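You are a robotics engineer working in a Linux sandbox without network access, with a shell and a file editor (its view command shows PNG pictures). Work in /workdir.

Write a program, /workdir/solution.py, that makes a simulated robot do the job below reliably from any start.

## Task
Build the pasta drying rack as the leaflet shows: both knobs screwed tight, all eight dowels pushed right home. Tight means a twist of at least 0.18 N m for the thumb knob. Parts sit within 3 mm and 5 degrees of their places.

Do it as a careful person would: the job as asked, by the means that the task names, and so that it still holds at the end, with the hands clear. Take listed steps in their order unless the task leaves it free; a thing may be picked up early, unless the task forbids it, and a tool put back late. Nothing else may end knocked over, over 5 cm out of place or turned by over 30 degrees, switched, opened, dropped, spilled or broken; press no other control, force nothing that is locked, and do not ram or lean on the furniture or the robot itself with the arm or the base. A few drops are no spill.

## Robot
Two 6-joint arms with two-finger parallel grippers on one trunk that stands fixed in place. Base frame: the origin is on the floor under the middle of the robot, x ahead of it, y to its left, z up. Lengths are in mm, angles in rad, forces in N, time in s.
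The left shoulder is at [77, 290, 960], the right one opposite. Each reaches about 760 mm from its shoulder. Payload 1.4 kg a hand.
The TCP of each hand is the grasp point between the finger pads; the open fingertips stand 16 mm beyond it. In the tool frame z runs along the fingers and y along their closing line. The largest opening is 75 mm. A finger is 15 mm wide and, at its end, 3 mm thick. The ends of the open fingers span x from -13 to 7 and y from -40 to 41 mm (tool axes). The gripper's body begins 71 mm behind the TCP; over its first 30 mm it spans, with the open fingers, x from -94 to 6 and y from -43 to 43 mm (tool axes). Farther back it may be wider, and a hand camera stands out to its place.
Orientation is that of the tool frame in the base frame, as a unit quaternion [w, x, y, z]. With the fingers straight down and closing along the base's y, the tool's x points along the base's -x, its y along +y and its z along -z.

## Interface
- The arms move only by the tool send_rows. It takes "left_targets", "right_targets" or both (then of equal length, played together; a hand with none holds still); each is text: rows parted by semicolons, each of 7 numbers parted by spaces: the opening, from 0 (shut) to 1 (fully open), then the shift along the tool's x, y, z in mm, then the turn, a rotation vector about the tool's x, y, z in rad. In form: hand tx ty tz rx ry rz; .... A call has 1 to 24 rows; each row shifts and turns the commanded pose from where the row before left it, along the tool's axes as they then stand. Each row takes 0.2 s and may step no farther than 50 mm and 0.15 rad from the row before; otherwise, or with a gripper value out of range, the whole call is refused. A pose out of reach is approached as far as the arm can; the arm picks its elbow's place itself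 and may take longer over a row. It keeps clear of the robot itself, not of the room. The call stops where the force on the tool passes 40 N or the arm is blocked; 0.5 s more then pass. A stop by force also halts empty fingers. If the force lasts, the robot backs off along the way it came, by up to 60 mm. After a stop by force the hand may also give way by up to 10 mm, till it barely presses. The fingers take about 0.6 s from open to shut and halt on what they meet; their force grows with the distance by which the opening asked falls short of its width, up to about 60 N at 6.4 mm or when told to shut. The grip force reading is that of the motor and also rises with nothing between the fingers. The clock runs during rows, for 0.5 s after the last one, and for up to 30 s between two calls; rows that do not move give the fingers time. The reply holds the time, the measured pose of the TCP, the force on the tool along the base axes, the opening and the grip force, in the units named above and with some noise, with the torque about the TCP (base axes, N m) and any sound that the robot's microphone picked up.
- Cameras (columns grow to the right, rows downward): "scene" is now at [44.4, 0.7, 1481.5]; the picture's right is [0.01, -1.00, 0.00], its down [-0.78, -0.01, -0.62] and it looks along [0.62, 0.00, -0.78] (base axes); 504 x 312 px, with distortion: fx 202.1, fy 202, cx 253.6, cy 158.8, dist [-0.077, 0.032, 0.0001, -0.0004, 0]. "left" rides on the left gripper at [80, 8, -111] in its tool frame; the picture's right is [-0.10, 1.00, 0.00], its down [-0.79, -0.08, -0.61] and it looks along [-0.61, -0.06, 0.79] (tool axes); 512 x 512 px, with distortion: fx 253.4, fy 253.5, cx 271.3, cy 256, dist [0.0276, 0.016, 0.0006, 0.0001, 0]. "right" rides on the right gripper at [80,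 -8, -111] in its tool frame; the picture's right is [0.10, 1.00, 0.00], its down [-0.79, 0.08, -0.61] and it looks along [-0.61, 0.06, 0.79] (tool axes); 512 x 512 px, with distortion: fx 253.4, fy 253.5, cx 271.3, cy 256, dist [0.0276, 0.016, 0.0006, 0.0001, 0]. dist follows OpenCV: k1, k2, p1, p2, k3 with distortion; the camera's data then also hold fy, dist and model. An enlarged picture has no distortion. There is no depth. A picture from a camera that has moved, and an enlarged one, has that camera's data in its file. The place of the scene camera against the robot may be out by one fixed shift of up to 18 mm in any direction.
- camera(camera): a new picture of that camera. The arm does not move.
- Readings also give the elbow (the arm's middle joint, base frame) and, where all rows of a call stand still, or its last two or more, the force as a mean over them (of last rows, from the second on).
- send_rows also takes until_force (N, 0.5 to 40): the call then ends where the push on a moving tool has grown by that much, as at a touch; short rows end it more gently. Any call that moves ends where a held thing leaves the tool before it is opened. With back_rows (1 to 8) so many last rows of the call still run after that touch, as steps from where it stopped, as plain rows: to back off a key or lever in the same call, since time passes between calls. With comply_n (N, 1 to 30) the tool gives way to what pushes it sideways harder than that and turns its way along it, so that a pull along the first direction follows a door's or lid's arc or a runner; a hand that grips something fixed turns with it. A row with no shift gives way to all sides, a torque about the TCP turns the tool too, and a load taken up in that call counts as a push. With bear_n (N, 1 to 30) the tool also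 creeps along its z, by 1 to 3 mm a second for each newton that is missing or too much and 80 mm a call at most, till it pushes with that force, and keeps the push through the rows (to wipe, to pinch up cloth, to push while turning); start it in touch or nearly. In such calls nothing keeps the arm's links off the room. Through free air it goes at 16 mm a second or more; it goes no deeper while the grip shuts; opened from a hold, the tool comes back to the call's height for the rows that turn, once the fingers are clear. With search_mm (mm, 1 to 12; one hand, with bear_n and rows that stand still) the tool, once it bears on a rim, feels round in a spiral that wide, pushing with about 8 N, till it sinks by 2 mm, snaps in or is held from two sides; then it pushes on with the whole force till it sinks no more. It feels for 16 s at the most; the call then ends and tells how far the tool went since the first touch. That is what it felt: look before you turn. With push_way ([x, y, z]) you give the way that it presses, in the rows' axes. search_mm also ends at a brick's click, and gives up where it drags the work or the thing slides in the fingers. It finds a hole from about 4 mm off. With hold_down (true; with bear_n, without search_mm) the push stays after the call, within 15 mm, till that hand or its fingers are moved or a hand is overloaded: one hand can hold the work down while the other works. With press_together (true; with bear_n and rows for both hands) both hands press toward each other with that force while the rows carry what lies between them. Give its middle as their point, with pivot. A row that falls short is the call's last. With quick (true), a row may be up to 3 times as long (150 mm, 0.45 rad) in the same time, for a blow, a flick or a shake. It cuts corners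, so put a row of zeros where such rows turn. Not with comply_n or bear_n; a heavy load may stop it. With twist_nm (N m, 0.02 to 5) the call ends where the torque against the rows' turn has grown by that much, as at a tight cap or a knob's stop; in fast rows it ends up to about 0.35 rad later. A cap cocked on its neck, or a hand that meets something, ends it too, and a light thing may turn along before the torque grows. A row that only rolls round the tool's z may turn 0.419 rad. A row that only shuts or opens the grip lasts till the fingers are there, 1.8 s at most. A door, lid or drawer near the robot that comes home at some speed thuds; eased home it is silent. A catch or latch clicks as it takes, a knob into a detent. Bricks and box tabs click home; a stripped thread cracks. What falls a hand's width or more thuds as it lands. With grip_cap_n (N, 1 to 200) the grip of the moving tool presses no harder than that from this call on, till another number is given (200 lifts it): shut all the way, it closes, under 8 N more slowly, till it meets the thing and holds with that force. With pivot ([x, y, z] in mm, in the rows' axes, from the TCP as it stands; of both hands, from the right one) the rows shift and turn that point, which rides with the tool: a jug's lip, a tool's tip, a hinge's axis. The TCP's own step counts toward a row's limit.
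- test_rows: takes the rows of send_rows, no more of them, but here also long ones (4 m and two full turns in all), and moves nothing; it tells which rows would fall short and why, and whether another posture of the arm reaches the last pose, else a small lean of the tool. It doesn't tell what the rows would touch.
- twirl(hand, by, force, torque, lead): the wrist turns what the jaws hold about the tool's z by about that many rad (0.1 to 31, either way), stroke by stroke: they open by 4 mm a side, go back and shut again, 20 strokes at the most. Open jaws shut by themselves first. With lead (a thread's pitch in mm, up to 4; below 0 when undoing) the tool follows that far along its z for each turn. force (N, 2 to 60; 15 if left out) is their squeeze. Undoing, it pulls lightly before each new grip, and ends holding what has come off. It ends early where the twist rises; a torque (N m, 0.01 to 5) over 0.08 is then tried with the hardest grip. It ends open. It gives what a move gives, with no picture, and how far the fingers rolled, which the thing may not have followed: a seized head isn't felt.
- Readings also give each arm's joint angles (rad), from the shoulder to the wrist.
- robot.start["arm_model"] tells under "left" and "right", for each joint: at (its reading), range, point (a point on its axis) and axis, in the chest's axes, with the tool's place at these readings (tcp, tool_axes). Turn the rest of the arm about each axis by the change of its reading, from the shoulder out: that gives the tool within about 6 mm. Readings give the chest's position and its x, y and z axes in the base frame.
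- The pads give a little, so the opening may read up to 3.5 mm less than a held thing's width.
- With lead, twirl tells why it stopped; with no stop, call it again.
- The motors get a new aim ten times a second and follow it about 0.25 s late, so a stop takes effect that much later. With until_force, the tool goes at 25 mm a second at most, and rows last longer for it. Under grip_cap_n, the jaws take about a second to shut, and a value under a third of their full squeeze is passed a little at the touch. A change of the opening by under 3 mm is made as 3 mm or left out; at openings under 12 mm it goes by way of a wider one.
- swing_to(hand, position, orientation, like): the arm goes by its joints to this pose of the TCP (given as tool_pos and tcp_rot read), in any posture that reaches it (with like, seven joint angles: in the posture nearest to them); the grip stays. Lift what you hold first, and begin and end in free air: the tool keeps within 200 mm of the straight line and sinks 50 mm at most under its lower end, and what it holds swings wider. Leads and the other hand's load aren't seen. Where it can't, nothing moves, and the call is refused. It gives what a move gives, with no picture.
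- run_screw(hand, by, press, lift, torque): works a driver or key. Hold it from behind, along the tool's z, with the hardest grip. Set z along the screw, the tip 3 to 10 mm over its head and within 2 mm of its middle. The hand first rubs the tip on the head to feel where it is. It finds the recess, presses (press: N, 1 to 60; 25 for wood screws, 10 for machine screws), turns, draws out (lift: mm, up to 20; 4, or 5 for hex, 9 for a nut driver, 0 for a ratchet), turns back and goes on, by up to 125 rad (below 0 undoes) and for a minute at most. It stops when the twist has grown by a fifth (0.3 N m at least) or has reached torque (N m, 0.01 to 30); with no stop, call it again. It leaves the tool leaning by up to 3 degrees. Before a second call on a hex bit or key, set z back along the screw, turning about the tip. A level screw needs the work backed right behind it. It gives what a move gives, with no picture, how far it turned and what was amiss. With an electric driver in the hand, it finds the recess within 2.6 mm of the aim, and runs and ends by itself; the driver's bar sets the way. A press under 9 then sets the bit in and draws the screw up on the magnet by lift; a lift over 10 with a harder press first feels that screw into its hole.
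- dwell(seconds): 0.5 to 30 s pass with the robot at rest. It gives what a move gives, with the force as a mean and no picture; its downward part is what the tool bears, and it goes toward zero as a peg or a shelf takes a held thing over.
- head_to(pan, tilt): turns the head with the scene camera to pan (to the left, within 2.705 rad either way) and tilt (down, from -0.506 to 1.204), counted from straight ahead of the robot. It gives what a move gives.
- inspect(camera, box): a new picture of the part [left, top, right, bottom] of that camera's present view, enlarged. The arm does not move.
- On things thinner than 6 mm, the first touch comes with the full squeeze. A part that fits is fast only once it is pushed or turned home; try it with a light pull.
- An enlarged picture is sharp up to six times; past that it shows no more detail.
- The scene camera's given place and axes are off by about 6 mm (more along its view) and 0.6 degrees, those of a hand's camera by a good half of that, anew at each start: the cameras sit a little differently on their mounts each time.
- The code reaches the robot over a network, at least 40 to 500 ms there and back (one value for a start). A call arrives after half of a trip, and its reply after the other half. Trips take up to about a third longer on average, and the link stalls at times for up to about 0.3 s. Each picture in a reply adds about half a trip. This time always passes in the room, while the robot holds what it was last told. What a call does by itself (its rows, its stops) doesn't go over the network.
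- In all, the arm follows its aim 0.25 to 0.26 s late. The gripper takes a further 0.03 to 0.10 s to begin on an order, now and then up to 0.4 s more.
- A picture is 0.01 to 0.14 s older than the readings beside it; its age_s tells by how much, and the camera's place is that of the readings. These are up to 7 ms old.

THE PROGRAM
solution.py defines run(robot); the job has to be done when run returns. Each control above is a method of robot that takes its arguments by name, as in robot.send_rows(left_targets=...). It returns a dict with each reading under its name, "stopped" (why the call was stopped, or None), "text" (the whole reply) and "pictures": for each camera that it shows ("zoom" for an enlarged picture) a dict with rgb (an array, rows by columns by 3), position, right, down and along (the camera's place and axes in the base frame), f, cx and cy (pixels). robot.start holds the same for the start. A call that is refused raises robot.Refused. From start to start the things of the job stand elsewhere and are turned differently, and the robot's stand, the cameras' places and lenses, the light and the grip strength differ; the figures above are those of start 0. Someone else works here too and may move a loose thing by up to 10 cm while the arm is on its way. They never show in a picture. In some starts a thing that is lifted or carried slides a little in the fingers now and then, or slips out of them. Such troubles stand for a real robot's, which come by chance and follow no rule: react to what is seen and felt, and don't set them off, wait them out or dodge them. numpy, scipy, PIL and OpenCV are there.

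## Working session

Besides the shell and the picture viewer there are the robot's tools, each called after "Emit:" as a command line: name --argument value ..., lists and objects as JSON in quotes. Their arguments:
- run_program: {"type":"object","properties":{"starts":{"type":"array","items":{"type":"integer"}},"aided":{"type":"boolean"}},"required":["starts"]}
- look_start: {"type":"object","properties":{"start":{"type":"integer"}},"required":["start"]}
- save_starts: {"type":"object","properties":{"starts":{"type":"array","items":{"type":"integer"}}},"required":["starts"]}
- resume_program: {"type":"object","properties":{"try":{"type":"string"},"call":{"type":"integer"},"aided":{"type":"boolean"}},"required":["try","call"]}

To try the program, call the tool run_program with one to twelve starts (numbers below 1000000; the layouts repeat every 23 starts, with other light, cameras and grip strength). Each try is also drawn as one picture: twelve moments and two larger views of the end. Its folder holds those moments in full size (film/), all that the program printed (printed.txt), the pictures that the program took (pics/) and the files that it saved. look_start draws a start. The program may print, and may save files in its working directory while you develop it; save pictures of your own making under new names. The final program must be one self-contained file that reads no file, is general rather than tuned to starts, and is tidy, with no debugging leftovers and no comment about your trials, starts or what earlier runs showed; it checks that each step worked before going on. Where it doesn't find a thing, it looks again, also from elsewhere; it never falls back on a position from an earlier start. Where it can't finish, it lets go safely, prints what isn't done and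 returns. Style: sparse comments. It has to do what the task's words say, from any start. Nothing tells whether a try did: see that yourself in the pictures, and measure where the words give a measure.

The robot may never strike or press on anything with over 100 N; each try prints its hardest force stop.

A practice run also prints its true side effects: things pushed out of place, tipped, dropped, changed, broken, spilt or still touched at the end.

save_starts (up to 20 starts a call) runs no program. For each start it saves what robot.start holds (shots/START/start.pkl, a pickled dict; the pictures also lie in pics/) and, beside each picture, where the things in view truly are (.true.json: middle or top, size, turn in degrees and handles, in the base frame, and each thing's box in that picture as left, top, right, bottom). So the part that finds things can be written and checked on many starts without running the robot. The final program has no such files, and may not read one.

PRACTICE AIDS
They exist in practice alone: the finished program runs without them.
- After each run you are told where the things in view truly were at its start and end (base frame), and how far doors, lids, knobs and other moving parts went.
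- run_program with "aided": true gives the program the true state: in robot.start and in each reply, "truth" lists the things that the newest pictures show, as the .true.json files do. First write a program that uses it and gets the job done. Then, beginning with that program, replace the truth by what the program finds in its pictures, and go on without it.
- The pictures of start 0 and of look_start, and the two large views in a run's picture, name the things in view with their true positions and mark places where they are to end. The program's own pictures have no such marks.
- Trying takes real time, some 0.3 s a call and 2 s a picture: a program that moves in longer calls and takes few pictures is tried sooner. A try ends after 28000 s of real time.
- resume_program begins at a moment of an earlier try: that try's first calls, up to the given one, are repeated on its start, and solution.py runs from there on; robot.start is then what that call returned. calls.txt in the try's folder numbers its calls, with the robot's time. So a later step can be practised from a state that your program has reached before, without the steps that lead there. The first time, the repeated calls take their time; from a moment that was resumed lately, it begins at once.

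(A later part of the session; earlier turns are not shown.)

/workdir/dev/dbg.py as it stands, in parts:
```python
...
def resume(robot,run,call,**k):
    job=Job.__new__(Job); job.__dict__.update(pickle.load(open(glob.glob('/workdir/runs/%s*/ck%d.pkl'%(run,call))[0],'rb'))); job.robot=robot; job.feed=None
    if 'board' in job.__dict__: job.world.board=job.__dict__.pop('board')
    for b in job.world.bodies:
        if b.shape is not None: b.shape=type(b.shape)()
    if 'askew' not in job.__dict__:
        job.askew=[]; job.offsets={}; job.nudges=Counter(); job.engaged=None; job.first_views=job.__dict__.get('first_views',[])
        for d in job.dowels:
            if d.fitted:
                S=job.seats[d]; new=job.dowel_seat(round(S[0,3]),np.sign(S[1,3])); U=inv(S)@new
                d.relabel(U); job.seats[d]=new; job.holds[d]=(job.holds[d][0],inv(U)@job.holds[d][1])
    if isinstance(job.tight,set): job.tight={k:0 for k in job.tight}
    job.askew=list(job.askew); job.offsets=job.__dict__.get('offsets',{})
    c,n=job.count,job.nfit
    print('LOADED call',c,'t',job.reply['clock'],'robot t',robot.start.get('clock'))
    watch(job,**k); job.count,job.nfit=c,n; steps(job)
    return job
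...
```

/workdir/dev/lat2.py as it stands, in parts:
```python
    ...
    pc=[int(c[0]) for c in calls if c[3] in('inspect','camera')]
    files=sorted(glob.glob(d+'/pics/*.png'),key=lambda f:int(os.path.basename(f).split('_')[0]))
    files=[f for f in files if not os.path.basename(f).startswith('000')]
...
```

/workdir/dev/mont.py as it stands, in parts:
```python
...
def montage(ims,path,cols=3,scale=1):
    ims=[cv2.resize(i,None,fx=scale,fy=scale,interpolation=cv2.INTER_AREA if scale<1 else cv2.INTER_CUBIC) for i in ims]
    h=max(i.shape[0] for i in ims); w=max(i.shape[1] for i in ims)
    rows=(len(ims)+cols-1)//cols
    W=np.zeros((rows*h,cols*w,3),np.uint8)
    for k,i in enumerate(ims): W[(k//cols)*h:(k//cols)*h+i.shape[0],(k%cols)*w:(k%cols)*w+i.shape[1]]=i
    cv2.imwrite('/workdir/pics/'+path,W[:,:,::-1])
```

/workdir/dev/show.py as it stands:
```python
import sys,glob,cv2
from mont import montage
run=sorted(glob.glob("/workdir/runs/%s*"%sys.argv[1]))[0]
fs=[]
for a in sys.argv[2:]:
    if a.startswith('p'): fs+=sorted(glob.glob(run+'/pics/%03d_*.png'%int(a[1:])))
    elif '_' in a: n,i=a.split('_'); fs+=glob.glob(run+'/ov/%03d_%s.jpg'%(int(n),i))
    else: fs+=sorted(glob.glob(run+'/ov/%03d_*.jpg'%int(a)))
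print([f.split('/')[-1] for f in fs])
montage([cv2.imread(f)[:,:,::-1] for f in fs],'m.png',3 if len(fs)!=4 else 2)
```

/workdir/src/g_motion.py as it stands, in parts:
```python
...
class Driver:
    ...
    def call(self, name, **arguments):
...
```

Emit:
run_program --starts '[460,463,469,470,476,477,478,481,482,471,466,461]'

```text
start 460: the program ran to its end; ended at 1705 s after 1349 calls; force stops 0; side effects: none; picture: runs/061_start460/film.png
truly, at the start (base frame, mm): pasta rack foot middle [495.0, 1.0, 762.0], turned -88.0 degrees; pasta rack post middle [683.0, -113.0, 864.0], turned -90.0 degrees; pasta rack post middle [683.0, -193.0, 864.0], turned -90.0 degrees; pasta rack beam middle [471.0, 155.0, 767.0], turned 78.0 degrees; drying dowel middle [464.0, 315.0, 766.0], turned -179.0 degrees; drying dowel middle [504.0, 315.0, 766.0], turned -179.0 degrees; drying dowel middle [544.0, 316.0, 766.0], turned -179.0 degrees; drying dowel middle [584.0, 316.0, 766.0], turned -179.0 degrees; drying dowel middle [469.0, -285.0, 766.0], turned -180.0 degrees; drying dowel middle [509.0, -285.0, 766.0], turned -180.0 degrees; drying dowel middle [549.0, -284.0, 766.0], turned -180.0 degrees; drying dowel middle [589.0, -284.0, 766.0], turned -180.0 degrees; thumb knob middle [621.0, -136.0, 760.0], turned -23.0 degrees; thumb knob middle [432.0, -150.0, 760.0], turned -31.0 degrees; blue work board middle [581.0, 16.0, 754.0], turned -90.0 degrees
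truly, at the end (base frame, mm): pasta rack foot middle [494.0, 1.0, 762.0], turned -88.0 degrees; pasta rack post middle [394.0, -3.0, 866.0], turned -90.0 degrees; pasta rack post middle [594.0, 4.0, 866.0], turned -90.0 degrees; pasta rack beam middle [493.0, 0.0, 957.0], turned 92.0 degrees; drying dowel middle [554.0, 80.0, 954.0], turned 179.0 degrees; drying dowel middle [511.0, 78.0, 955.0], turned 177.0 degrees; drying dowel middle [470.0, 77.0, 954.0], turned 177.0 degrees; drying dowel middle [428.0, 75.0, 954.0], turned 176.0 degrees; drying dowel middle [559.0, -75.0, 955.0], turned 4.0 degrees; drying dowel middle [517.0, -77.0, 955.0], turned 7.0 degrees; drying dowel middle [475.0, -78.0, 955.0], turned 7.0 degrees; drying dowel middle [433.0, -79.0, 955.0], turned 88.0 degrees; thumb knob middle [394.0, -3.0, 980.0], turned 177.0 degrees; thumb knob middle [594.0, 4.0, 980.0], turned -148.0 degrees
The rack is built; the knobs took 0.36 and 0.37 N m.

start 463: the program ran to its end; ended at 1326 s after 1212 calls; force stops 0; side effects: none; picture: runs/061_start463/film.png
truly, at the start (base frame, mm): pasta rack foot middle [479.0, 9.0, 762.0], turned 91.0 degrees; pasta rack post middle [528.0, -114.0, 864.0], turned -91.0 degrees; pasta rack post middle [527.0, -194.0, 864.0], turned -91.0 degrees; pasta rack beam middle [473.0, 132.0, 767.0], turned -83.0 degrees; drying dowel middle [320.0, 319.0, 766.0], turned 179.0 degrees; drying dowel middle [360.0, 318.0, 766.0], turned 179.0 degrees; drying dowel middle [400.0, 318.0, 766.0], turned 179.0 degrees; drying dowel middle [440.0, 317.0, 766.0], turned 179.0 degrees; drying dowel middle [311.0, -281.0, 766.0], turned 179.0 degrees; drying dowel middle [351.0, -282.0,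 766.0], turned 179.0 degrees; drying dowel middle [391.0, -282.0, 766.0], turned 179.0 degrees; drying dowel middle [431.0, -283.0, 766.0], turned 179.0 degrees; thumb knob middle [453.0, -104.0, 760.0], turned 93.0 degrees; thumb knob middle [218.0, -111.0, 748.0], turned -69.0 degrees; blue work board middle [430.0, 17.0, 754.0], turned -91.0 degrees
truly, at the end (base frame, mm): pasta rack foot middle [419.0, 6.0, 762.0], turned 87.0 degrees; pasta rack post middle [319.0, 11.0, 866.0], turned -5.0 degrees; pasta rack post middle [519.0, 0.0, 866.0], turned -95.0 degrees; pasta rack beam middle [419.0, 6.0, 957.0], turned -93.0 degrees; drying dowel middle [485.0, 80.0, 955.0], turned 172.0 degrees; drying dowel middle [443.0, 82.0, 955.0], turned 173.0 degrees; drying dowel middle [401.0, 84.0, 955.0], turned 173.0 degrees; drying dowel middle [360.0, 86.0, 955.0], turned 172.0 degrees; drying dowel middle [478.0, -75.0, 955.0], turned 51.0 degrees; drying dowel middle [436.0, -73.0, 955.0], turned 85.0 degrees; drying dowel middle [394.0, -71.0, 955.0], turned 89.0 degrees; drying dowel middle [352.0, -69.0, 955.0], turned 89.0 degrees; thumb knob middle [519.0, 0.0, 980.0], turned -50.0 degrees; thumb knob middle [319.0, 11.0, 980.0], turned -105.0 degrees; yellow t-shirt middle [560.0, -547.0, 772.0], its own corners (two of the hem, then the upper outer ends) [[565.0, -626.0, 741.0], [556.0, -554.0, 741.0], [659.0, -498.0, 741.0], [484.0, -602.0, 741.0]], the middle of its top edge [583.0, -463.0, 745.0], 20% lying open; checked towel middle [575.0, 570.0, 764.0], its own corners [[472.0, 656.0, 745.0], [549.0, 576.0, 741.0], [693.0, 578.0, 741.0], [609.0, 462.0, 742.0]], 16% lying open
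The rack is built; the knobs took 0.44 and 0.35 N m.

start 469: the program ran to its end; ended at 1676 s after 1399 calls; force stops 0; side effects: none; picture: runs/061_start469/film.png
truly, at the start (base frame, mm): pasta rack foot middle [554.0, 34.0, 762.0], turned 106.0 degrees; pasta rack post middle [653.0, -115.0, 864.0], turned -90.0 degrees; pasta rack post middle [652.0, -195.0, 864.0], turned -90.0 degrees; pasta rack beam middle [545.0, 196.0, 767.0], turned -91.0 degrees; drying dowel middle [438.0, 315.0, 766.0], turned 180.0 degrees; drying dowel middle [478.0, 315.0, 766.0], turned 180.0 degrees; drying dowel middle [518.0, 315.0, 766.0], turned 180.0 degrees; drying dowel middle [558.0, 315.0, 766.0], turned 180.0 degrees; drying dowel middle [437.0, -285.0, 766.0], turned 180.0 degrees; drying dowel middle [477.0, -285.0, 766.0], turned 180.0 degrees; drying dowel middle [517.0, -285.0, 766.0], turned 180.0 degrees; drying dowel middle [557.0, -285.0, 766.0], turned 180.0 degrees; thumb knob middle [543.0, -125.0, 760.0], turned -90.0 degrees; thumb knob middle [378.0, -83.0, 755.0], turned 94.0 degrees; blue work board middle [553.0, 15.0, 754.0], turned -90.0 degrees
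truly, at the end (base frame, mm): pasta rack foot middle [463.0, 33.0, 762.0], turned 91.0 degrees; pasta rack post middle [563.0, 34.0, 866.0], turned -91.0 degrees; pasta rack post middle [363.0, 31.0, 866.0], turned -91.0 degrees; pasta rack beam middle [463.0, 33.0, 957.0], turned -89.0 degrees; drying dowel middle [525.0, 111.0, 954.0], turned 175.0 degrees; drying dowel middle [483.0, 110.0, 955.0], turned 176.0 degrees; drying dowel middle [440.0, 110.0, 954.0], turned 176.0 degrees; drying dowel middle [398.0, 109.0, 955.0], turned 176.0 degrees; drying dowel middle [527.0, -43.0, 955.0], turned 3.0 degrees; drying dowel middle [486.0, -45.0, 954.0], turned 7.0 degrees; drying dowel middle [443.0, -45.0, 955.0], turned 69.0 degrees; drying dowel middle [402.0, -46.0, 955.0], turned 81.0 degrees; thumb knob middle [363.0, 31.0, 980.0], turned 153.0 degrees; thumb knob middle [563.0, 34.0, 980.0], turned -15.0 degrees
The rack is built; the knobs took 0.37 and 0.39 N m.

start 470: the program ran to its end; ended at 2139 s after 1534 calls; force stops 0; side effects: none; picture: runs/061_start470/film.png
truly, at the start (base frame, mm): pasta rack foot middle [558.0, -25.0, 762.0], turned -88.0 degrees; pasta rack post middle [642.0, -153.0, 864.0], turned -88.0 degrees; pasta rack post middle [644.0, -233.0, 864.0], turned -88.0 degrees; pasta rack beam middle [499.0, 114.0, 767.0], turned 93.0 degrees; drying dowel middle [414.0, 270.0, 766.0], turned -178.0 degrees; drying dowel middle [454.0, 272.0, 766.0], turned -178.0 degrees; drying dowel middle [494.0, 273.0, 766.0], turned -178.0 degrees; drying dowel middle [534.0, 274.0, 766.0], turned -178.0 degrees; drying dowel middle [432.0, -329.0, 766.0], turned -178.0 degrees; drying dowel middle [472.0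, -328.0, 766.0], turned -178.0 degrees; drying dowel middle [512.0, -327.0, 766.0], turned -178.0 degrees; drying dowel middle [552.0, -326.0, 766.0], turned -178.0 degrees; thumb knob middle [553.0, -131.0, 760.0], turned 80.0 degrees; thumb knob middle [373.0, -111.0, 757.0], turned -97.0 degrees; blue work board middle [538.0, -26.0, 754.0], turned -88.0 degrees
truly, at the end (base frame, mm): pasta rack foot middle [447.0, -18.0, 762.0], turned -91.0 degrees; pasta rack post middle [547.0, -20.0, 866.0], turned -93.0 degrees; pasta rack post middle [347.0, -16.0, 866.0], turned -93.0 degrees; pasta rack beam middle [447.0, -19.0, 957.0], turned 89.0 degrees; drying dowel middle [511.0, 57.0, 954.0], turned 177.0 degrees; drying dowel middle [470.0, 58.0, 955.0], turned 174.0 degrees; drying dowel middle [428.0, 59.0, 955.0], turned 92.0 degrees; drying dowel middle [387.0, 60.0, 955.0], turned 91.0 degrees; drying dowel middle [509.0, -98.0, 955.0], turned 3.0 degrees; drying dowel middle [466.0, -97.0, 955.0], turned 0.0 degrees; drying dowel middle [425.0, -96.0, 955.0], turned 4.0 degrees; drying dowel middle [381.0, -95.0, 955.0], turned 3.0 degrees; thumb knob middle [547.0, -20.0, 980.0], turned -61.0 degrees; thumb knob middle [347.0, -16.0, 980.0], turned -12.0 degrees
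The rack is built; the knobs took 0.39 and 0.37 N m.

start 476: the program ran to its end; ended at 1920 s after 1379 calls; force stops 0; side effects: none; picture: runs/061_start476/film.png
truly, at the start (base frame, mm): pasta rack foot middle [561.0, -14.0, 762.0], turned -90.0 degrees; pasta rack post middle [641.0, -143.0, 864.0], turned -90.0 degrees; pasta rack post middle [641.0, -223.0, 864.0], turned -90.0 degrees; pasta rack beam middle [450.0, 131.0, 767.0], turned 74.0 degrees; drying dowel middle [426.0, 286.0, 766.0], turned -180.0 degrees; drying dowel middle [466.0, 286.0, 766.0], turned -180.0 degrees; drying dowel middle [506.0, 286.0, 766.0], turned -180.0 degrees; drying dowel middle [546.0, 286.0, 766.0], turned -180.0 degrees; drying dowel middle [427.0, -314.0, 766.0], turned -180.0 degrees; drying dowel middle [467.0, -314.0, 766.0], turned -180.0 degrees; drying dowel middle [507.0, -314.0, 766.0], turned -180.0 degrees; drying dowel middle [547.0, -314.0, 766.0], turned -180.0 degrees; thumb knob middle [539.0, -116.0, 760.0], turned 31.0 degrees; thumb knob middle [400.0, -175.0, 760.0], turned -119.0 degrees; blue work board middle [541.0, -14.0, 754.0], turned -90.0 degrees
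truly, at the end (base frame, mm): pasta rack foot middle [466.0, -15.0, 762.0], turned -90.0 degrees; pasta rack post middle [566.0, -15.0, 866.0], turned -92.0 degrees; pasta rack post middle [366.0, -14.0, 866.0], turned -92.0 degrees; pasta rack beam middle [466.0, -15.0, 957.0], turned 90.0 degrees; drying dowel middle [530.0, 62.0, 955.0], turned 174.0 degrees; drying dowel middle [487.0, 62.0, 955.0], turned 175.0 degrees; drying dowel middle [445.0, 63.0, 955.0], turned 175.0 degrees; drying dowel middle [404.0, 63.0, 955.0], turned 92.0 degrees; drying dowel middle [528.0, -93.0, 955.0], turned 4.0 degrees; drying dowel middle [486.0, -92.0, 955.0], turned 4.0 degrees; drying dowel middle [444.0, -92.0, 955.0], turned 64.0 degrees; drying dowel middle [403.0, -92.0, 955.0], turned 12.0 degrees; thumb knob middle [366.0, -14.0, 980.0], turned -91.0 degrees; thumb knob middle [566.0, -15.0, 980.0], turned 127.0 degrees
The rack is built; the knobs took 0.33 and 0.37 N m.

start 477: the program ran to its end; ended at 1462 s after 1210 calls; force stops 0; side effects: none; picture: runs/061_start477/film.png
truly, at the start (base frame, mm): pasta rack foot middle [518.0, 87.0, 762.0], turned -103.0 degrees; pasta rack post middle [646.0, -50.0, 864.0], turned -91.0 degrees; pasta rack post middle [645.0, -130.0, 864.0], turned -91.0 degrees; pasta rack beam middle [569.0, 236.0, 767.0], turned -91.0 degrees; drying dowel middle [436.0, 382.0, 766.0], turned 179.0 degrees; drying dowel middle [476.0, 382.0, 766.0], turned 179.0 degrees; drying dowel middle [516.0, 381.0, 766.0], turned 179.0 degrees; drying dowel middle [556.0, 381.0, 766.0], turned 179.0 degrees; drying dowel middle [429.0, -218.0, 766.0], turned 179.0 degrees; drying dowel middle [469.0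, -218.0, 766.0], turned 179.0 degrees; drying dowel middle [509.0, -219.0, 766.0], turned 179.0 degrees; drying dowel middle [549.0, -219.0, 766.0], turned 179.0 degrees; thumb knob middle [563.0, -87.0, 760.0], turned 27.0 degrees; thumb knob middle [410.0, -38.0, 760.0], turned -175.0 degrees; blue work board middle [547.0, 81.0, 754.0], turned -91.0 degrees; yellow t-shirt middle [661.0, -497.0, 772.0], its own corners (two of the hem, then the upper outer ends) [[665.0, -576.0, 741.0], [657.0, -504.0, 741.0], [759.0, -448.0, 741.0], [584.0, -552.0, 741.0]], the middle of its top edge [683.0, -413.0, 745.0], 20% lying open
truly, at the end (base frame, mm): pasta rack foot middle [461.0, 83.0, 762.0], turned -91.0 degrees; pasta rack post middle [561.0, 82.0, 866.0], turned -93.0 degrees; pasta rack post middle [361.0, 84.0, 866.0], turned -3.0 degrees; pasta rack beam middle [461.0, 83.0, 957.0], turned -90.0 degrees; drying dowel middle [524.0, 160.0, 955.0], turned 178.0 degrees; drying dowel middle [483.0, 160.0, 955.0], turned 174.0 degrees; drying dowel middle [441.0, 160.0, 954.0], turned 174.0 degrees; drying dowel middle [399.0, 160.0, 955.0], turned 174.0 degrees; drying dowel middle [524.0, 5.0, 955.0], turned 4.0 degrees; drying dowel middle [481.0, 5.0, 955.0], turned 5.0 degrees; drying dowel middle [439.0, 5.0, 955.0], turned 4.0 degrees; drying dowel middle [398.0, 6.0, 955.0], turned 91.0 degrees; thumb knob middle [361.0, 84.0, 980.0], turned -83.0 degrees; thumb knob middle [561.0, 82.0, 980.0], turned 15.0 degrees
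The rack is built; the knobs took 0.43 and 0.37 N m.

start 478: the program ran to its end; ended at 1846 s after 1284 calls; force stops 0; side effects: none; picture: runs/061_start478/film.png
truly, at the start (base frame, mm): pasta rack foot middle [533.0, 8.0, 762.0], turned -87.0 degrees; pasta rack post middle [592.0, -159.0, 864.0], turned -90.0 degrees; pasta rack post middle [593.0, -239.0, 864.0], turned -90.0 degrees; pasta rack beam middle [413.0, 148.0, 767.0], turned -87.0 degrees; drying dowel middle [375.0, 270.0, 766.0], turned -180.0 degrees; drying dowel middle [415.0, 270.0, 766.0], turned -180.0 degrees; drying dowel middle [455.0, 270.0, 766.0], turned -180.0 degrees; drying dowel middle [495.0, 271.0, 766.0], turned -180.0 degrees; drying dowel middle [378.0, -330.0, 766.0], turned -180.0 degrees; drying dowel middle [418.0, -330.0, 766.0], turned -180.0 degrees; drying dowel middle [458.0, -330.0, 766.0], turned -180.0 degrees; drying dowel middle [498.0, -329.0, 766.0], turned -180.0 degrees; thumb knob middle [524.0, -200.0, 760.0], turned -137.0 degrees; thumb knob middle [346.0, -157.0, 760.0], turned -175.0 degrees; blue work board middle [492.0, -29.0, 754.0], turned -90.0 degrees; yellow t-shirt middle [610.0, -597.0, 772.0], its own corners (two of the hem, then the upper outer ends) [[615.0, -676.0, 741.0], [606.0, -604.0, 741.0], [709.0, -548.0, 741.0], [534.0, -652.0, 741.0]], the middle of its top edge [633.0, -513.0, 745.0], 20% lying open
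truly, at the end (base frame, mm): pasta rack foot middle [418.0, -2.0, 762.0], turned -90.0 degrees; pasta rack post middle [518.0, -3.0, 866.0], turned -92.0 degrees; pasta rack post middle [318.0, -1.0, 866.0], turned -92.0 degrees; pasta rack beam middle [417.0, -2.0, 957.0], turned -90.0 degrees; drying dowel middle [480.0, 75.0, 955.0], turned 175.0 degrees; drying dowel middle [438.0, 75.0, 955.0], turned 175.0 degrees; drying dowel middle [396.0, 75.0, 955.0], turned 95.0 degrees; drying dowel middle [354.0, 75.0, 955.0], turned 92.0 degrees; drying dowel middle [480.0, -80.0, 955.0], turned 5.0 degrees; drying dowel middle [438.0, -80.0, 955.0], turned 87.0 degrees; drying dowel middle [396.0, -80.0, 955.0], turned 55.0 degrees; drying dowel middle [354.0, -79.0, 955.0], turned 5.0 degrees; thumb knob middle [318.0, -1.0, 980.0], turned 125.0 degrees; thumb knob middle [517.0, -3.0, 980.0], turned -25.0 degrees; checked towel middle [624.0, 520.0, 764.0], its own corners [[522.0, 606.0, 745.0], [599.0, 526.0, 741.0], [743.0, 528.0, 741.0], [658.0, 412.0, 742.0]], 16% lying open; yellow t-shirt middle [610.0, -597.0, 772.0], its own corners (two of the hem, then the upper outer ends) [[615.0, -676.0, 741.0], [606.0, -604.0, 741.0], [709.0, -548.0, 741.0], [534.0, -652.0, 741.0]], the middle of its top edge [633.0, -513.0, 745.0], 20% lying open
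The rack is built; the knobs took 0.39 and 0.42 N m.

start 481: the program ran to its end; ended at 1574 s after 1360 calls; force stops 0; side effects: none; picture: runs/061_start481/film.png
truly, at the start (base frame, mm): pasta rack foot middle [470.0, 22.0, 762.0], turned 94.0 degrees; pasta rack post middle [645.0, -98.0, 864.0], turned -88.0 degrees; pasta rack post middle [647.0, -177.0, 864.0], turned -88.0 degrees; pasta rack beam middle [463.0, 137.0, 767.0], turned 94.0 degrees; drying dowel middle [416.0, 325.0, 766.0], turned -178.0 degrees; drying dowel middle [456.0, 327.0, 766.0], turned -178.0 degrees; drying dowel middle [496.0, 328.0, 766.0], turned -178.0 degrees; drying dowel middle [536.0, 329.0, 766.0], turned -178.0 degrees; drying dowel middle [435.0, -274.0, 766.0], turned -178.0 degrees; drying dowel middle [475.0, -273.0, 766.0], turned -178.0 degrees; drying dowel middle [515.0, -272.0, 766.0], turned -178.0 degrees; drying dowel middle [555.0, -270.0, 766.0], turned -178.0 degrees; thumb knob middle [599.0, -140.0, 760.0], turned -137.0 degrees; thumb knob middle [432.0, -132.0, 760.0], turned 78.0 degrees; blue work board middle [541.0, 29.0, 754.0], turned -88.0 degrees
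truly, at the end (base frame, mm): pasta rack foot middle [457.0, -2.0, 762.0], turned 83.0 degrees; pasta rack post middle [358.0, 9.0, 866.0], turned -98.0 degrees; pasta rack post middle [556.0, -14.0, 866.0], turned -98.0 degrees; pasta rack beam middle [456.0, -3.0, 957.0], turned 83.0 degrees; drying dowel middle [528.0, 67.0, 955.0], turned 171.0 degrees; drying dowel middle [487.0, 72.0, 955.0], turned 171.0 degrees; drying dowel middle [445.0, 77.0, 955.0], turned 168.0 degrees; drying dowel middle [403.0, 82.0, 955.0], turned 168.0 degrees; drying dowel middle [510.0, -87.0, 955.0], turned -1.0 degrees; drying dowel middle [468.0, -82.0, 955.0], turned 42.0 degrees; drying dowel middle [427.0, -77.0, 955.0], turned 86.0 degrees; drying dowel middle [385.0, -72.0, 955.0], turned 2.0 degrees; thumb knob middle [358.0, 9.0, 980.0], turned 82.0 degrees; thumb knob middle [556.0, -14.0, 980.0], turned -54.0 degrees; yellow t-shirt middle [660.0, -547.0, 772.0], its own corners (two of the hem, then the upper outer ends) [[665.0, -626.0, 741.0], [656.0, -554.0, 741.0], [759.0, -498.0, 741.0], [584.0, -602.0, 741.0]], the middle of its top edge [683.0, -463.0, 745.0], 20% lying open
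The rack is built; the knobs took 0.38 and 0.38 N m.

start 482: the program ran to its end; ended at 1467 s after 1285 calls; force stops 0; side effects: none; picture: runs/061_start482/film.png
truly, at the start (base frame, mm): pasta rack foot middle [465.0, -41.0, 762.0], turned -89.0 degrees; pasta rack post middle [547.0, -169.0, 864.0], turned -89.0 degrees; pasta rack post middle [549.0, -249.0, 864.0], turned -89.0 degrees; pasta rack beam middle [421.0, 109.0, 767.0], turned 90.0 degrees; drying dowel middle [326.0, 257.0, 766.0], turned -179.0 degrees; drying dowel middle [366.0, 258.0, 766.0], turned -179.0 degrees; drying dowel middle [406.0, 258.0, 766.0], turned -179.0 degrees; drying dowel middle [446.0, 259.0, 766.0], turned -179.0 degrees; drying dowel middle [335.0, -343.0, 766.0], turned -179.0 degrees; drying dowel middle [375.0, -342.0, 766.0], turned -179.0 degrees; drying dowel middle [415.0, -341.0, 766.0], turned -179.0 degrees; drying dowel middle [455.0, -341.0, 766.0], turned -179.0 degrees; thumb knob middle [461.0, -149.0, 760.0], turned 89.0 degrees; thumb knob middle [367.0, -182.0, 760.0], turned -89.0 degrees; blue work board middle [445.0, -41.0, 754.0], turned -89.0 degrees; checked towel middle [574.0, 520.0, 764.0], its own corners [[472.0, 606.0, 745.0], [549.0, 526.0, 741.0], [693.0, 528.0, 741.0], [608.0, 412.0, 742.0]], 16% lying open
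truly, at the end (base frame, mm): pasta rack foot middle [402.0, -14.0, 762.0], turned -89.0 degrees; pasta rack post middle [302.0, -15.0, 866.0], turned -1.0 degrees; pasta rack post middle [502.0, -13.0, 866.0], turned -91.0 degrees; pasta rack beam middle [402.0, -15.0, 957.0], turned 91.0 degrees; drying dowel middle [465.0, 64.0, 955.0], turned 175.0 degrees; drying dowel middle [421.0, 63.0, 955.0], turned 176.0 degrees; drying dowel middle [380.0, 63.0, 955.0], turned 175.0 degrees; drying dowel middle [337.0, 62.0, 955.0], turned 98.0 degrees; drying dowel middle [466.0, -91.0, 955.0], turned 6.0 degrees; drying dowel middle [424.0, -92.0, 955.0], turned 88.0 degrees; drying dowel middle [382.0, -92.0, 955.0], turned 70.0 degrees; drying dowel middle [339.0, -93.0, 955.0], turned 6.0 degrees; thumb knob middle [302.0, -15.0, 980.0], turned -6.0 degrees; thumb knob middle [502.0, -13.0, 980.0], turned 150.0 degrees; yellow t-shirt middle [560.0, -597.0, 772.0], its own corners (two of the hem, then the upper outer ends) [[565.0, -676.0, 741.0], [556.0, -604.0, 741.0], [659.0, -548.0, 741.0], [484.0, -652.0, 741.0]], the middle of its top edge [583.0, -513.0, 745.0], 20% lying open; checked towel middle [574.0, 520.0, 764.0], its own corners [[472.0, 606.0, 745.0], [549.0, 526.0, 741.0], [693.0, 528.0, 741.0], [608.0, 412.0, 742.0]], 16% lying open
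The rack is built; the knobs took 0.41 and 0.37 N m.

start 471: the program ran to its end; ended at 2003 s after 1478 calls; force stops 0; side effects: none; picture: runs/061_start471/film.png
truly, at the start (base frame, mm): pasta rack foot middle [569.0, -42.0, 762.0], turned -91.0 degrees; pasta rack post middle [647.0, -173.0, 864.0], turned -91.0 degrees; pasta rack post middle [646.0, -253.0, 864.0], turned -91.0 degrees; pasta rack beam middle [571.0, 113.0, 767.0], turned -91.0 degrees; drying dowel middle [438.0, 260.0, 766.0], turned 179.0 degrees; drying dowel middle [478.0, 260.0, 766.0], turned 179.0 degrees; drying dowel middle [518.0, 259.0, 766.0], turned 179.0 degrees; drying dowel middle [558.0, 259.0, 766.0], turned 179.0 degrees; drying dowel middle [429.0, -340.0, 766.0], turned 179.0 degrees; drying dowel middle [469.0, -340.0, 766.0], turned 179.0 degrees; drying dowel middle [509.0, -341.0, 766.0], turned 179.0 degrees; drying dowel middle [549.0, -341.0, 766.0], turned 179.0 degrees; thumb knob middle [552.0, -162.0, 760.0], turned 15.0 degrees; thumb knob middle [396.0, -127.0, 760.0], turned -130.0 degrees
truly, at the end (base frame, mm): pasta rack foot middle [486.0, -38.0, 762.0], turned -80.0 degrees; pasta rack post middle [584.0, -19.0, 866.0], turned -81.0 degrees; pasta rack post middle [387.0, -56.0, 866.0], turned -81.0 degrees; pasta rack beam middle [485.0, -38.0, 957.0], turned -80.0 degrees; drying dowel middle [534.0, 50.0, 954.0], turned -172.0 degrees; drying dowel middle [492.0, 42.0, 955.0], turned -174.0 degrees; drying dowel middle [450.0, 34.0, 955.0], turned -174.0 degrees; drying dowel middle [409.0, 26.0, 955.0], turned -175.0 degrees; drying dowel middle [561.0, -103.0, 955.0], turned 13.0 degrees; drying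 dowel middle [521.0, -111.0, 954.0], turned 17.0 degrees; drying dowel middle [479.0, -118.0, 955.0], turned 16.0 degrees; drying dowel middle [437.0, -126.0, 955.0], turned 13.0 degrees; thumb knob middle [387.0, -56.0, 980.0], turned -133.0 degrees; thumb knob middle [584.0, -19.0, 980.0], turned 115.0 degrees
The rack is built; the knobs took 0.34 and 0.35 N m.

start 466: the program ran to its end; ended at 687 s after 664 calls; force stops 0; side effects: none; picture: runs/061_start466/film.png
truly, at the start (base frame, mm): pasta rack foot middle [466.0, 126.0, 762.0], turned 106.0 degrees; pasta rack post middle [580.0, -44.0, 864.0], turned -91.0 degrees; pasta rack post middle [578.0, -124.0, 864.0], turned -91.0 degrees; pasta rack beam middle [469.0, 266.0, 767.0], turned 92.0 degrees; drying dowel middle [372.0, 390.0, 766.0], turned 179.0 degrees; drying dowel middle [412.0, 389.0, 766.0], turned 179.0 degrees; drying dowel middle [452.0, 389.0, 766.0], turned 179.0 degrees; drying dowel middle [492.0, 388.0, 766.0], turned 179.0 degrees; drying dowel middle [362.0, -210.0, 766.0], turned 179.0 degrees; drying dowel middle [402.0, -211.0, 766.0], turned 179.0 degrees; drying dowel middle [442.0, -211.0, 766.0], turned 179.0 degrees; drying dowel middle [482.0, -212.0, 766.0], turned 179.0 degrees; thumb knob middle [524.0, -63.0, 760.0], turned -65.0 degrees; thumb knob middle [341.0, -67.0, 760.0], turned 37.0 degrees; blue work board middle [482.0, 88.0, 754.0], turned -91.0 degrees
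truly, at the end (base frame, mm): pasta rack foot middle [429.0, -3.0, 762.0], turned 57.0 degrees; pasta rack post middle [512.0, -59.0, 866.0], turned -125.0 degrees; pasta rack post middle [346.0, 52.0, 866.0], turned -124.0 degrees; pasta rack beam middle [429.0, -3.0, 957.0], turned 56.0 degrees; drying dowel middle [372.0, 390.0, 766.0], turned 179.0 degrees; drying dowel middle [412.0, 389.0, 766.0], turned 179.0 degrees; drying dowel middle [452.0, 389.0, 766.0], turned 179.0 degrees; drying dowel middle [492.0, 388.0, 766.0], turned 179.0 degrees; drying dowel middle [362.0, -210.0, 766.0], turned 179.0 degrees; drying dowel middle [402.0, -211.0, 766.0], turned 179.0 degrees; drying dowel middle [442.0, -211.0, 766.0], turned 179.0 degrees; drying dowel middle [482.0, -212.0, 766.0], turned 179.0 degrees; thumb knob middle [534.0, -101.0, 760.0], turned -11.0 degrees; thumb knob middle [512.0, -59.0, 980.0], turned -160.0 degrees; yellow t-shirt middle [610.0, -497.0, 772.0], its own corners (two of the hem, then the upper outer ends) [[615.0, -576.0, 741.0], [606.0, -504.0, 741.0], [709.0, -448.0, 741.0], [534.0, -552.0, 741.0]], the middle of its top edge [633.0, -413.0, 745.0], 20% lying open; checked towel middle [625.0, 620.0, 764.0], its own corners [[522.0, 706.0, 745.0], [599.0, 626.0, 741.0], [743.0, 628.0, 741.0], [659.0, 512.0, 742.0]], 16% lying open
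Stopped because no knob lies where a hand can take it. Not done: a knob, a dowel from the left, a dowel from the left, a dowel from the left, a dowel from the left, a dowel from the right, a dowel from the right, a dowel from the right, a dowel from the right, a last look.

start 461: the program ran to its end; ended at 1601 s after 1241 calls; force stops 0; side effects: none; picture: runs/061_start461/film.png
truly, at the start (base frame, mm): pasta rack foot middle [526.0, 108.0, 762.0], turned -90.0 degrees; pasta rack post middle [606.0, -22.0, 864.0], turned -90.0 degrees; pasta rack post middle [606.0, -102.0, 864.0], turned -90.0 degrees; pasta rack beam middle [525.0, 263.0, 767.0], turned -90.0 degrees; drying dowel middle [390.0, 408.0, 766.0], turned -180.0 degrees; drying dowel middle [430.0, 408.0, 766.0], turned -180.0 degrees; drying dowel middle [470.0, 408.0, 766.0], turned -180.0 degrees; drying dowel middle [510.0, 408.0, 766.0], turned -180.0 degrees; drying dowel middle [391.0, -192.0, 766.0], turned -180.0 degrees; drying dowel middle [431.0, -192.0, 766.0], turned -180.0 degrees; drying dowel middle [471.0, -192.0, 766.0], turned -180.0 degrees; drying dowel middle [511.0, -192.0, 766.0], turned -180.0 degrees; thumb knob middle [542.0, -51.0, 760.0], turned -103.0 degrees; thumb knob middle [386.0, 14.0, 760.0], turned -91.0 degrees; blue work board middle [506.0, 108.0, 754.0], turned -90.0 degrees; yellow t-shirt middle [611.0, -447.0, 772.0], its own corners (two of the hem, then the upper outer ends) [[615.0, -526.0, 741.0], [607.0, -454.0, 741.0], [709.0, -398.0, 741.0], [534.0, -502.0, 741.0]], the middle of its top edge [633.0, -363.0, 745.0], 20% lying open
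truly, at the end (base frame, mm): pasta rack foot middle [434.0, 123.0, 762.0], turned -90.0 degrees; pasta rack post middle [534.0, 124.0, 866.0], turned -91.0 degrees; pasta rack post middle [334.0, 123.0, 866.0], turned -92.0 degrees; pasta rack beam middle [434.0, 124.0, 957.0], turned -89.0 degrees; drying dowel middle [497.0, 202.0, 954.0], turned 175.0 degrees; drying dowel middle [454.0, 201.0, 954.0], turned 176.0 degrees; drying dowel middle [413.0, 201.0, 955.0], turned 175.0 degrees; drying dowel middle [371.0, 200.0, 955.0], turned 175.0 degrees; drying dowel middle [498.0, 47.0, 955.0], turned 5.0 degrees; drying dowel middle [456.0, 46.0, 955.0], turned 6.0 degrees; drying dowel middle [414.0, 46.0, 955.0], turned 6.0 degrees; drying dowel middle [372.0, 46.0, 955.0], turned 13.0 degrees; thumb knob middle [334.0, 123.0, 980.0], turned 161.0 degrees; thumb knob middle [534.0, 124.0, 980.0], turned 90.0 degrees; yellow t-shirt middle [611.0, -447.0, 772.0], its own corners (two of the hem, then the upper outer ends) [[615.0, -526.0, 741.0], [607.0, -454.0, 741.0], [709.0, -398.0, 741.0], [534.0, -502.0, 741.0]], the middle of its top edge [633.0, -363.0, 745.0], 20% lying open
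The rack is built; the knobs took 0.41 and 0.36 N m.
```

View /workdir/runs/061_start466/film.png

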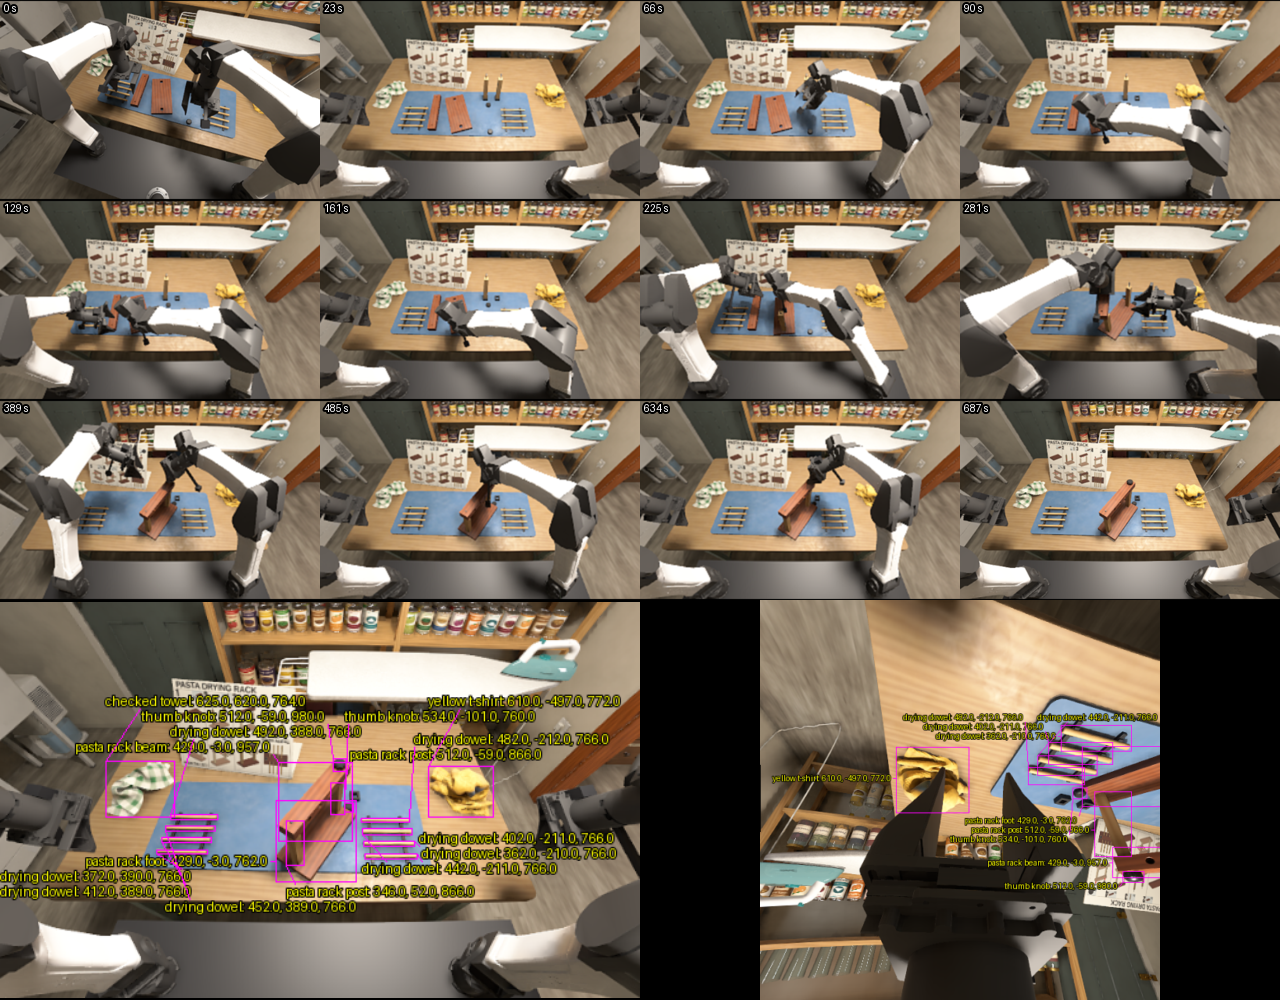

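```bash
cd /workdir; cp solution.py bak/solution_061.py; ls runs/061_start466 | head; wc -l runs/061_start466/calls.txt; sed -n '300,305p' runs/061_start466/calls.txt | cut -c1-250; ls runs/061_start466/pics | wc -l
```

```text
calls.txt
film
film.png
pics
printed.txt
solution.py
664 runs/061_start466/calls.txt
300 281.2 s inspect
301 281.3 s inspect
302 284.2 s send_rows
303 284.3 s inspect
304 284.6 s inspect
305 288.9 s send_rows
676
```

```bash
cd /workdir; awk '$2>=195 && $2<=284' runs/061_start466/calls.txt | awk '{printf "%s:%s:%s ", $1,$2,substr($4,1,4)} END {print ""}'; ls runs/061_start466/pics | sed -n '1,8p'; cat dev/mont.py
```

```text
210:195.0:insp 211:195.2:insp 212:199.2:send 213:199.3:insp 214:199.5:insp 215:199.6:insp 216:199.7:insp 217:201.9:send 218:202.7:send 219:203.5:send 220:204.3:send 221:205.1:send 222:205.9:send 223:206.7:send 224:207.5:send 225:208.3:send 226:208.4:insp 227:208.6:insp 228:208.7:insp 229:208.8:insp 230:210.7:send 231:211.6:send 232:212.4:send 233:213.3:send 234:214.1:send 235:214.9:send 236:215.7:send 237:216.5:send 238:217.3:send 239:218.1:send 240:218.2:insp 241:218.3:insp 242:218.4:insp 243:218.6:insp 244:220.5:send 245:221.3:send 246:222.8:send 247:224.2:send 248:224.2:insp 249:224.4:insp 250:224.5:insp 251:224.7:insp 252:227.2:send 253:231.1:send 254:231.9:send 255:233.3:send 256:233.4:insp 257:233.5:insp 258:233.7:insp 259:233.8:insp 260:237.8:send 261:238.6:swin 262:240.4:send 263:240.5:insp 264:242.3:send 265:242.4:insp 266:244.2:send 267:244.3:insp 268:245.7:send 269:245.8:insp 270:246.8:send 271:246.8:insp 272:247.8:send 273:247.9:insp 274:248.2:insp 275:248.3:insp 276:249.9:send 277:250.7:send 278:251.9:send 279:253.3:send 280:253.4:insp 281:253.5:insp 282:253.6:insp 283:255.3:send 284:256.6:send 285:256.6:insp 286:256.8:insp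 287:260.6:send 288:260.8:insp 289:260.9:insp 290:263.9:send 291:264.7:send 292:265.5:send 293:266.3:send 294:267.8:send 295:269.6:send 296:273.8:send 297:274.6:swin 298:277.4:send 299:281.1:send 300:281.2:insp 301:281.3:insp 
000_left.json
000_left.png
000_right.json
000_right.png
000_scene.json
000_scene.png
009_scene.json
009_scene.png
import numpy as np, cv2
def montage(ims,path,cols=3,scale=1):
    ims=[cv2.resize(i,None,fx=scale,fy=scale,interpolation=cv2.INTER_AREA if scale<1 else cv2.INTER_CUBIC) for i in ims]
    h=max(i.shape[0] for i in ims); w=max(i.shape[1] for i in ims)
    rows=(len(ims)+cols-1)//cols
    W=np.zeros((rows*h,cols*w,3),np.uint8)
    for k,i in enumerate(ims): W[(k//cols)*h:(k//cols)*h+i.shape[0],(k%cols)*w:(k%cols)*w+i.shape[1]]=i
    cv2.imwrite('/workdir/pics/'+path,W[:,:,::-1])
```

```bash
cd /workdir/dev; python3 show.py 061_start466 p251 p256 p259 p263 p271 p273 p274 p280 p282 p285 p286 p288; python3 -c "
import cv2; im=cv2.imread('/workdir/pics/m.png'); cv2.imwrite('/workdir/pics/m.png',cv2.resize(im,None,fx=0.65,fy=0.65,interpolation=cv2.INTER_AREA))"
```

```text
['256_zoom.png', '271_zoom.png', '280_zoom.png', '285_zoom.png', '286_zoom.png', '288_zoom.png']
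```

View /workdir/pics/m.png

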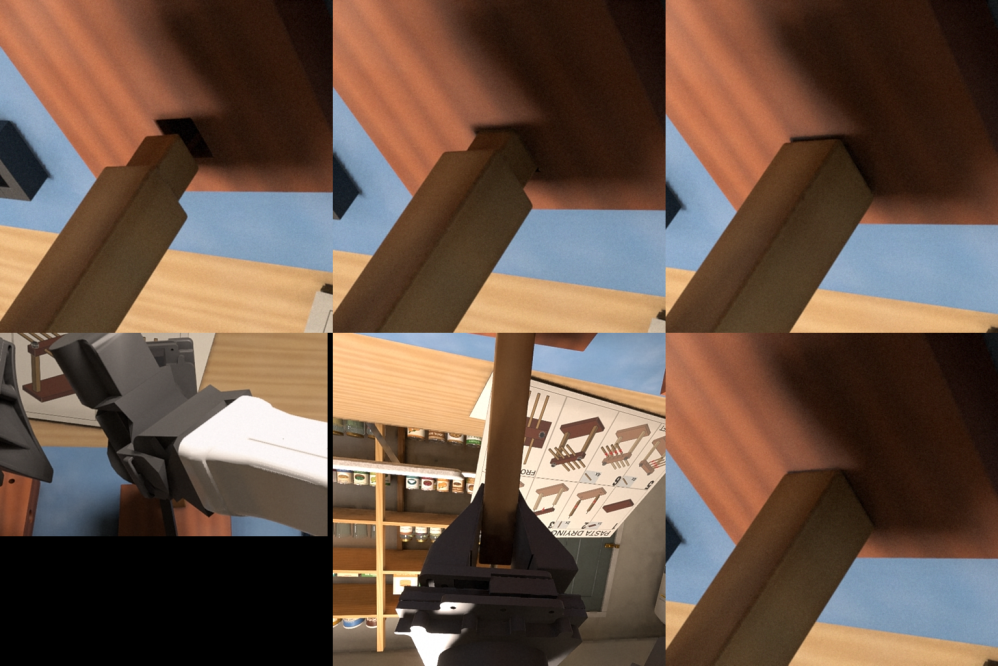

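```bash
cd /workdir/dev; cat > byc.py <<'EOF'
"""byc.py RUN call... : pictures of these calls of an unaided run."""
import sys,glob,cv2,os
from mont import montage
run=sorted(glob.glob("/workdir/runs/%s*"%sys.argv[1]))[0]
calls=[l.split() for l in open(run+'/calls.txt')]
pc=[int(c[0]) for c in calls if c[3] in('inspect','camera')]
pics=[p for p in sorted(glob.glob(run+'/pics/*.png'),key=lambda p:int(os.path.basename(p).split('_')[0])) if not os.path.basename(p).startswith('000')]
assert len(pics)==len(pc),(len(pics),len(pc))
m=dict(zip(pc,pics)); ims=[]
for a in sys.argv[2:]:
    im=cv2.imread(m[int(a)])[:,:,::-1].copy(); cv2.putText(im,a,(5,30),0,1,(255,255,0),2); ims.append(im)
montage(ims,'m.png',4,0.6)
EOF
python3 byc.py 061_start466 256 259 263 271 273 274 275 280 282 285 286 288
```

```text
(no output)
```

View /workdir/pics/m.png

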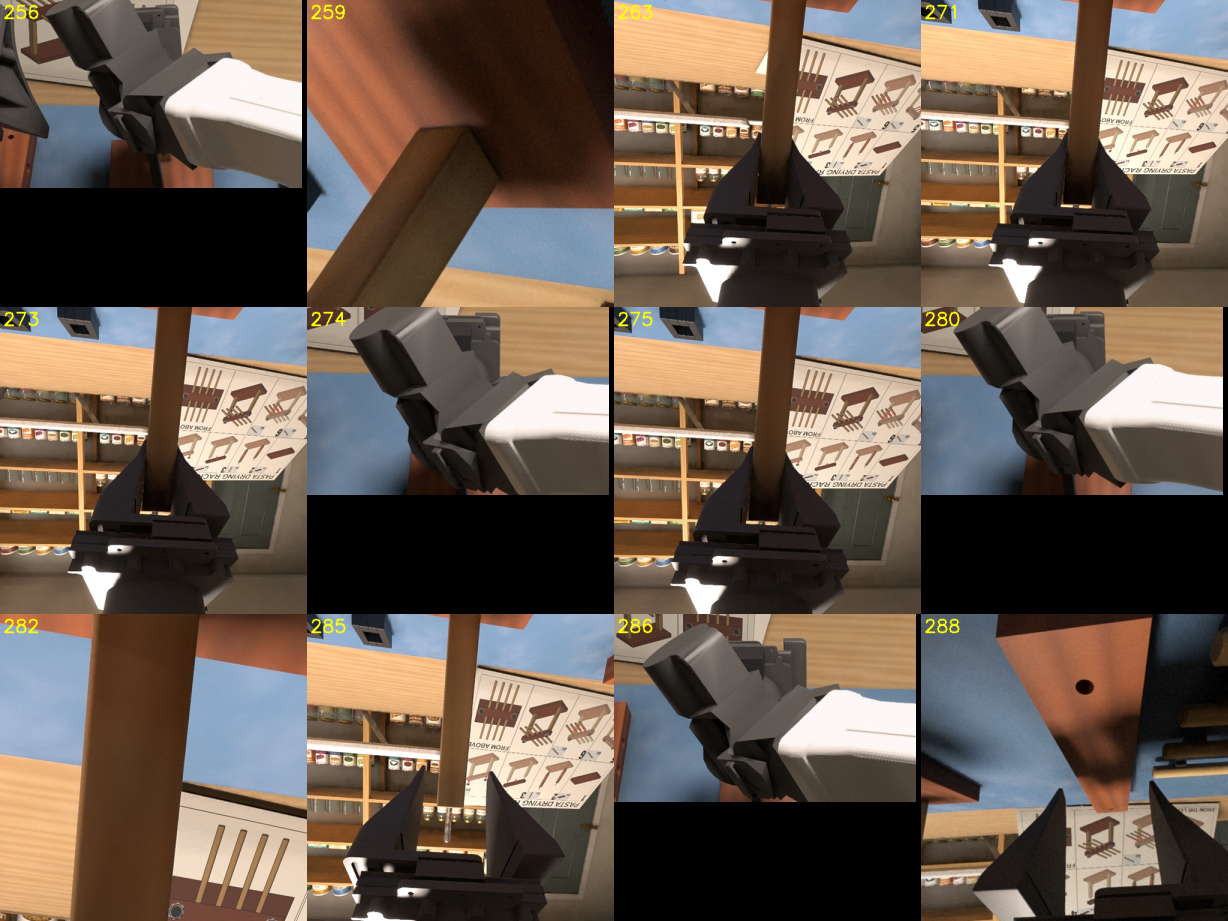

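```bash
cd /workdir/dev; python3 byc.py 061_start466 286 288 289 300 301 303 304; ls ../runs/061_start466/film; python3 - <<'EOF'
import cv2,glob
from mont import montage
f=sorted(glob.glob('/workdir/runs/061_start466/film/*'))
a=cv2.imread('/workdir/pics/m.png')[:,:,::-1]
ims=[cv2.imread(x)[:,:,::-1] for x in f[6:8]]
import numpy as np
b=np.hstack(ims); b=cv2.resize(b,(a.shape[1],int(b.shape[0]*a.shape[1]/b.shape[1])))
cv2.imwrite('/workdir/pics/m.png',np.vstack([a,b])[:,:,::-1])
EOF
```

```text
00_0s.png
01_23s.png
02_66s.png
03_90s.png
04_129s.png
05_161s.png
06_225s.png
07_281s.png
08_389s.png
09_485s.png
10_634s.png
11_687s.png
```

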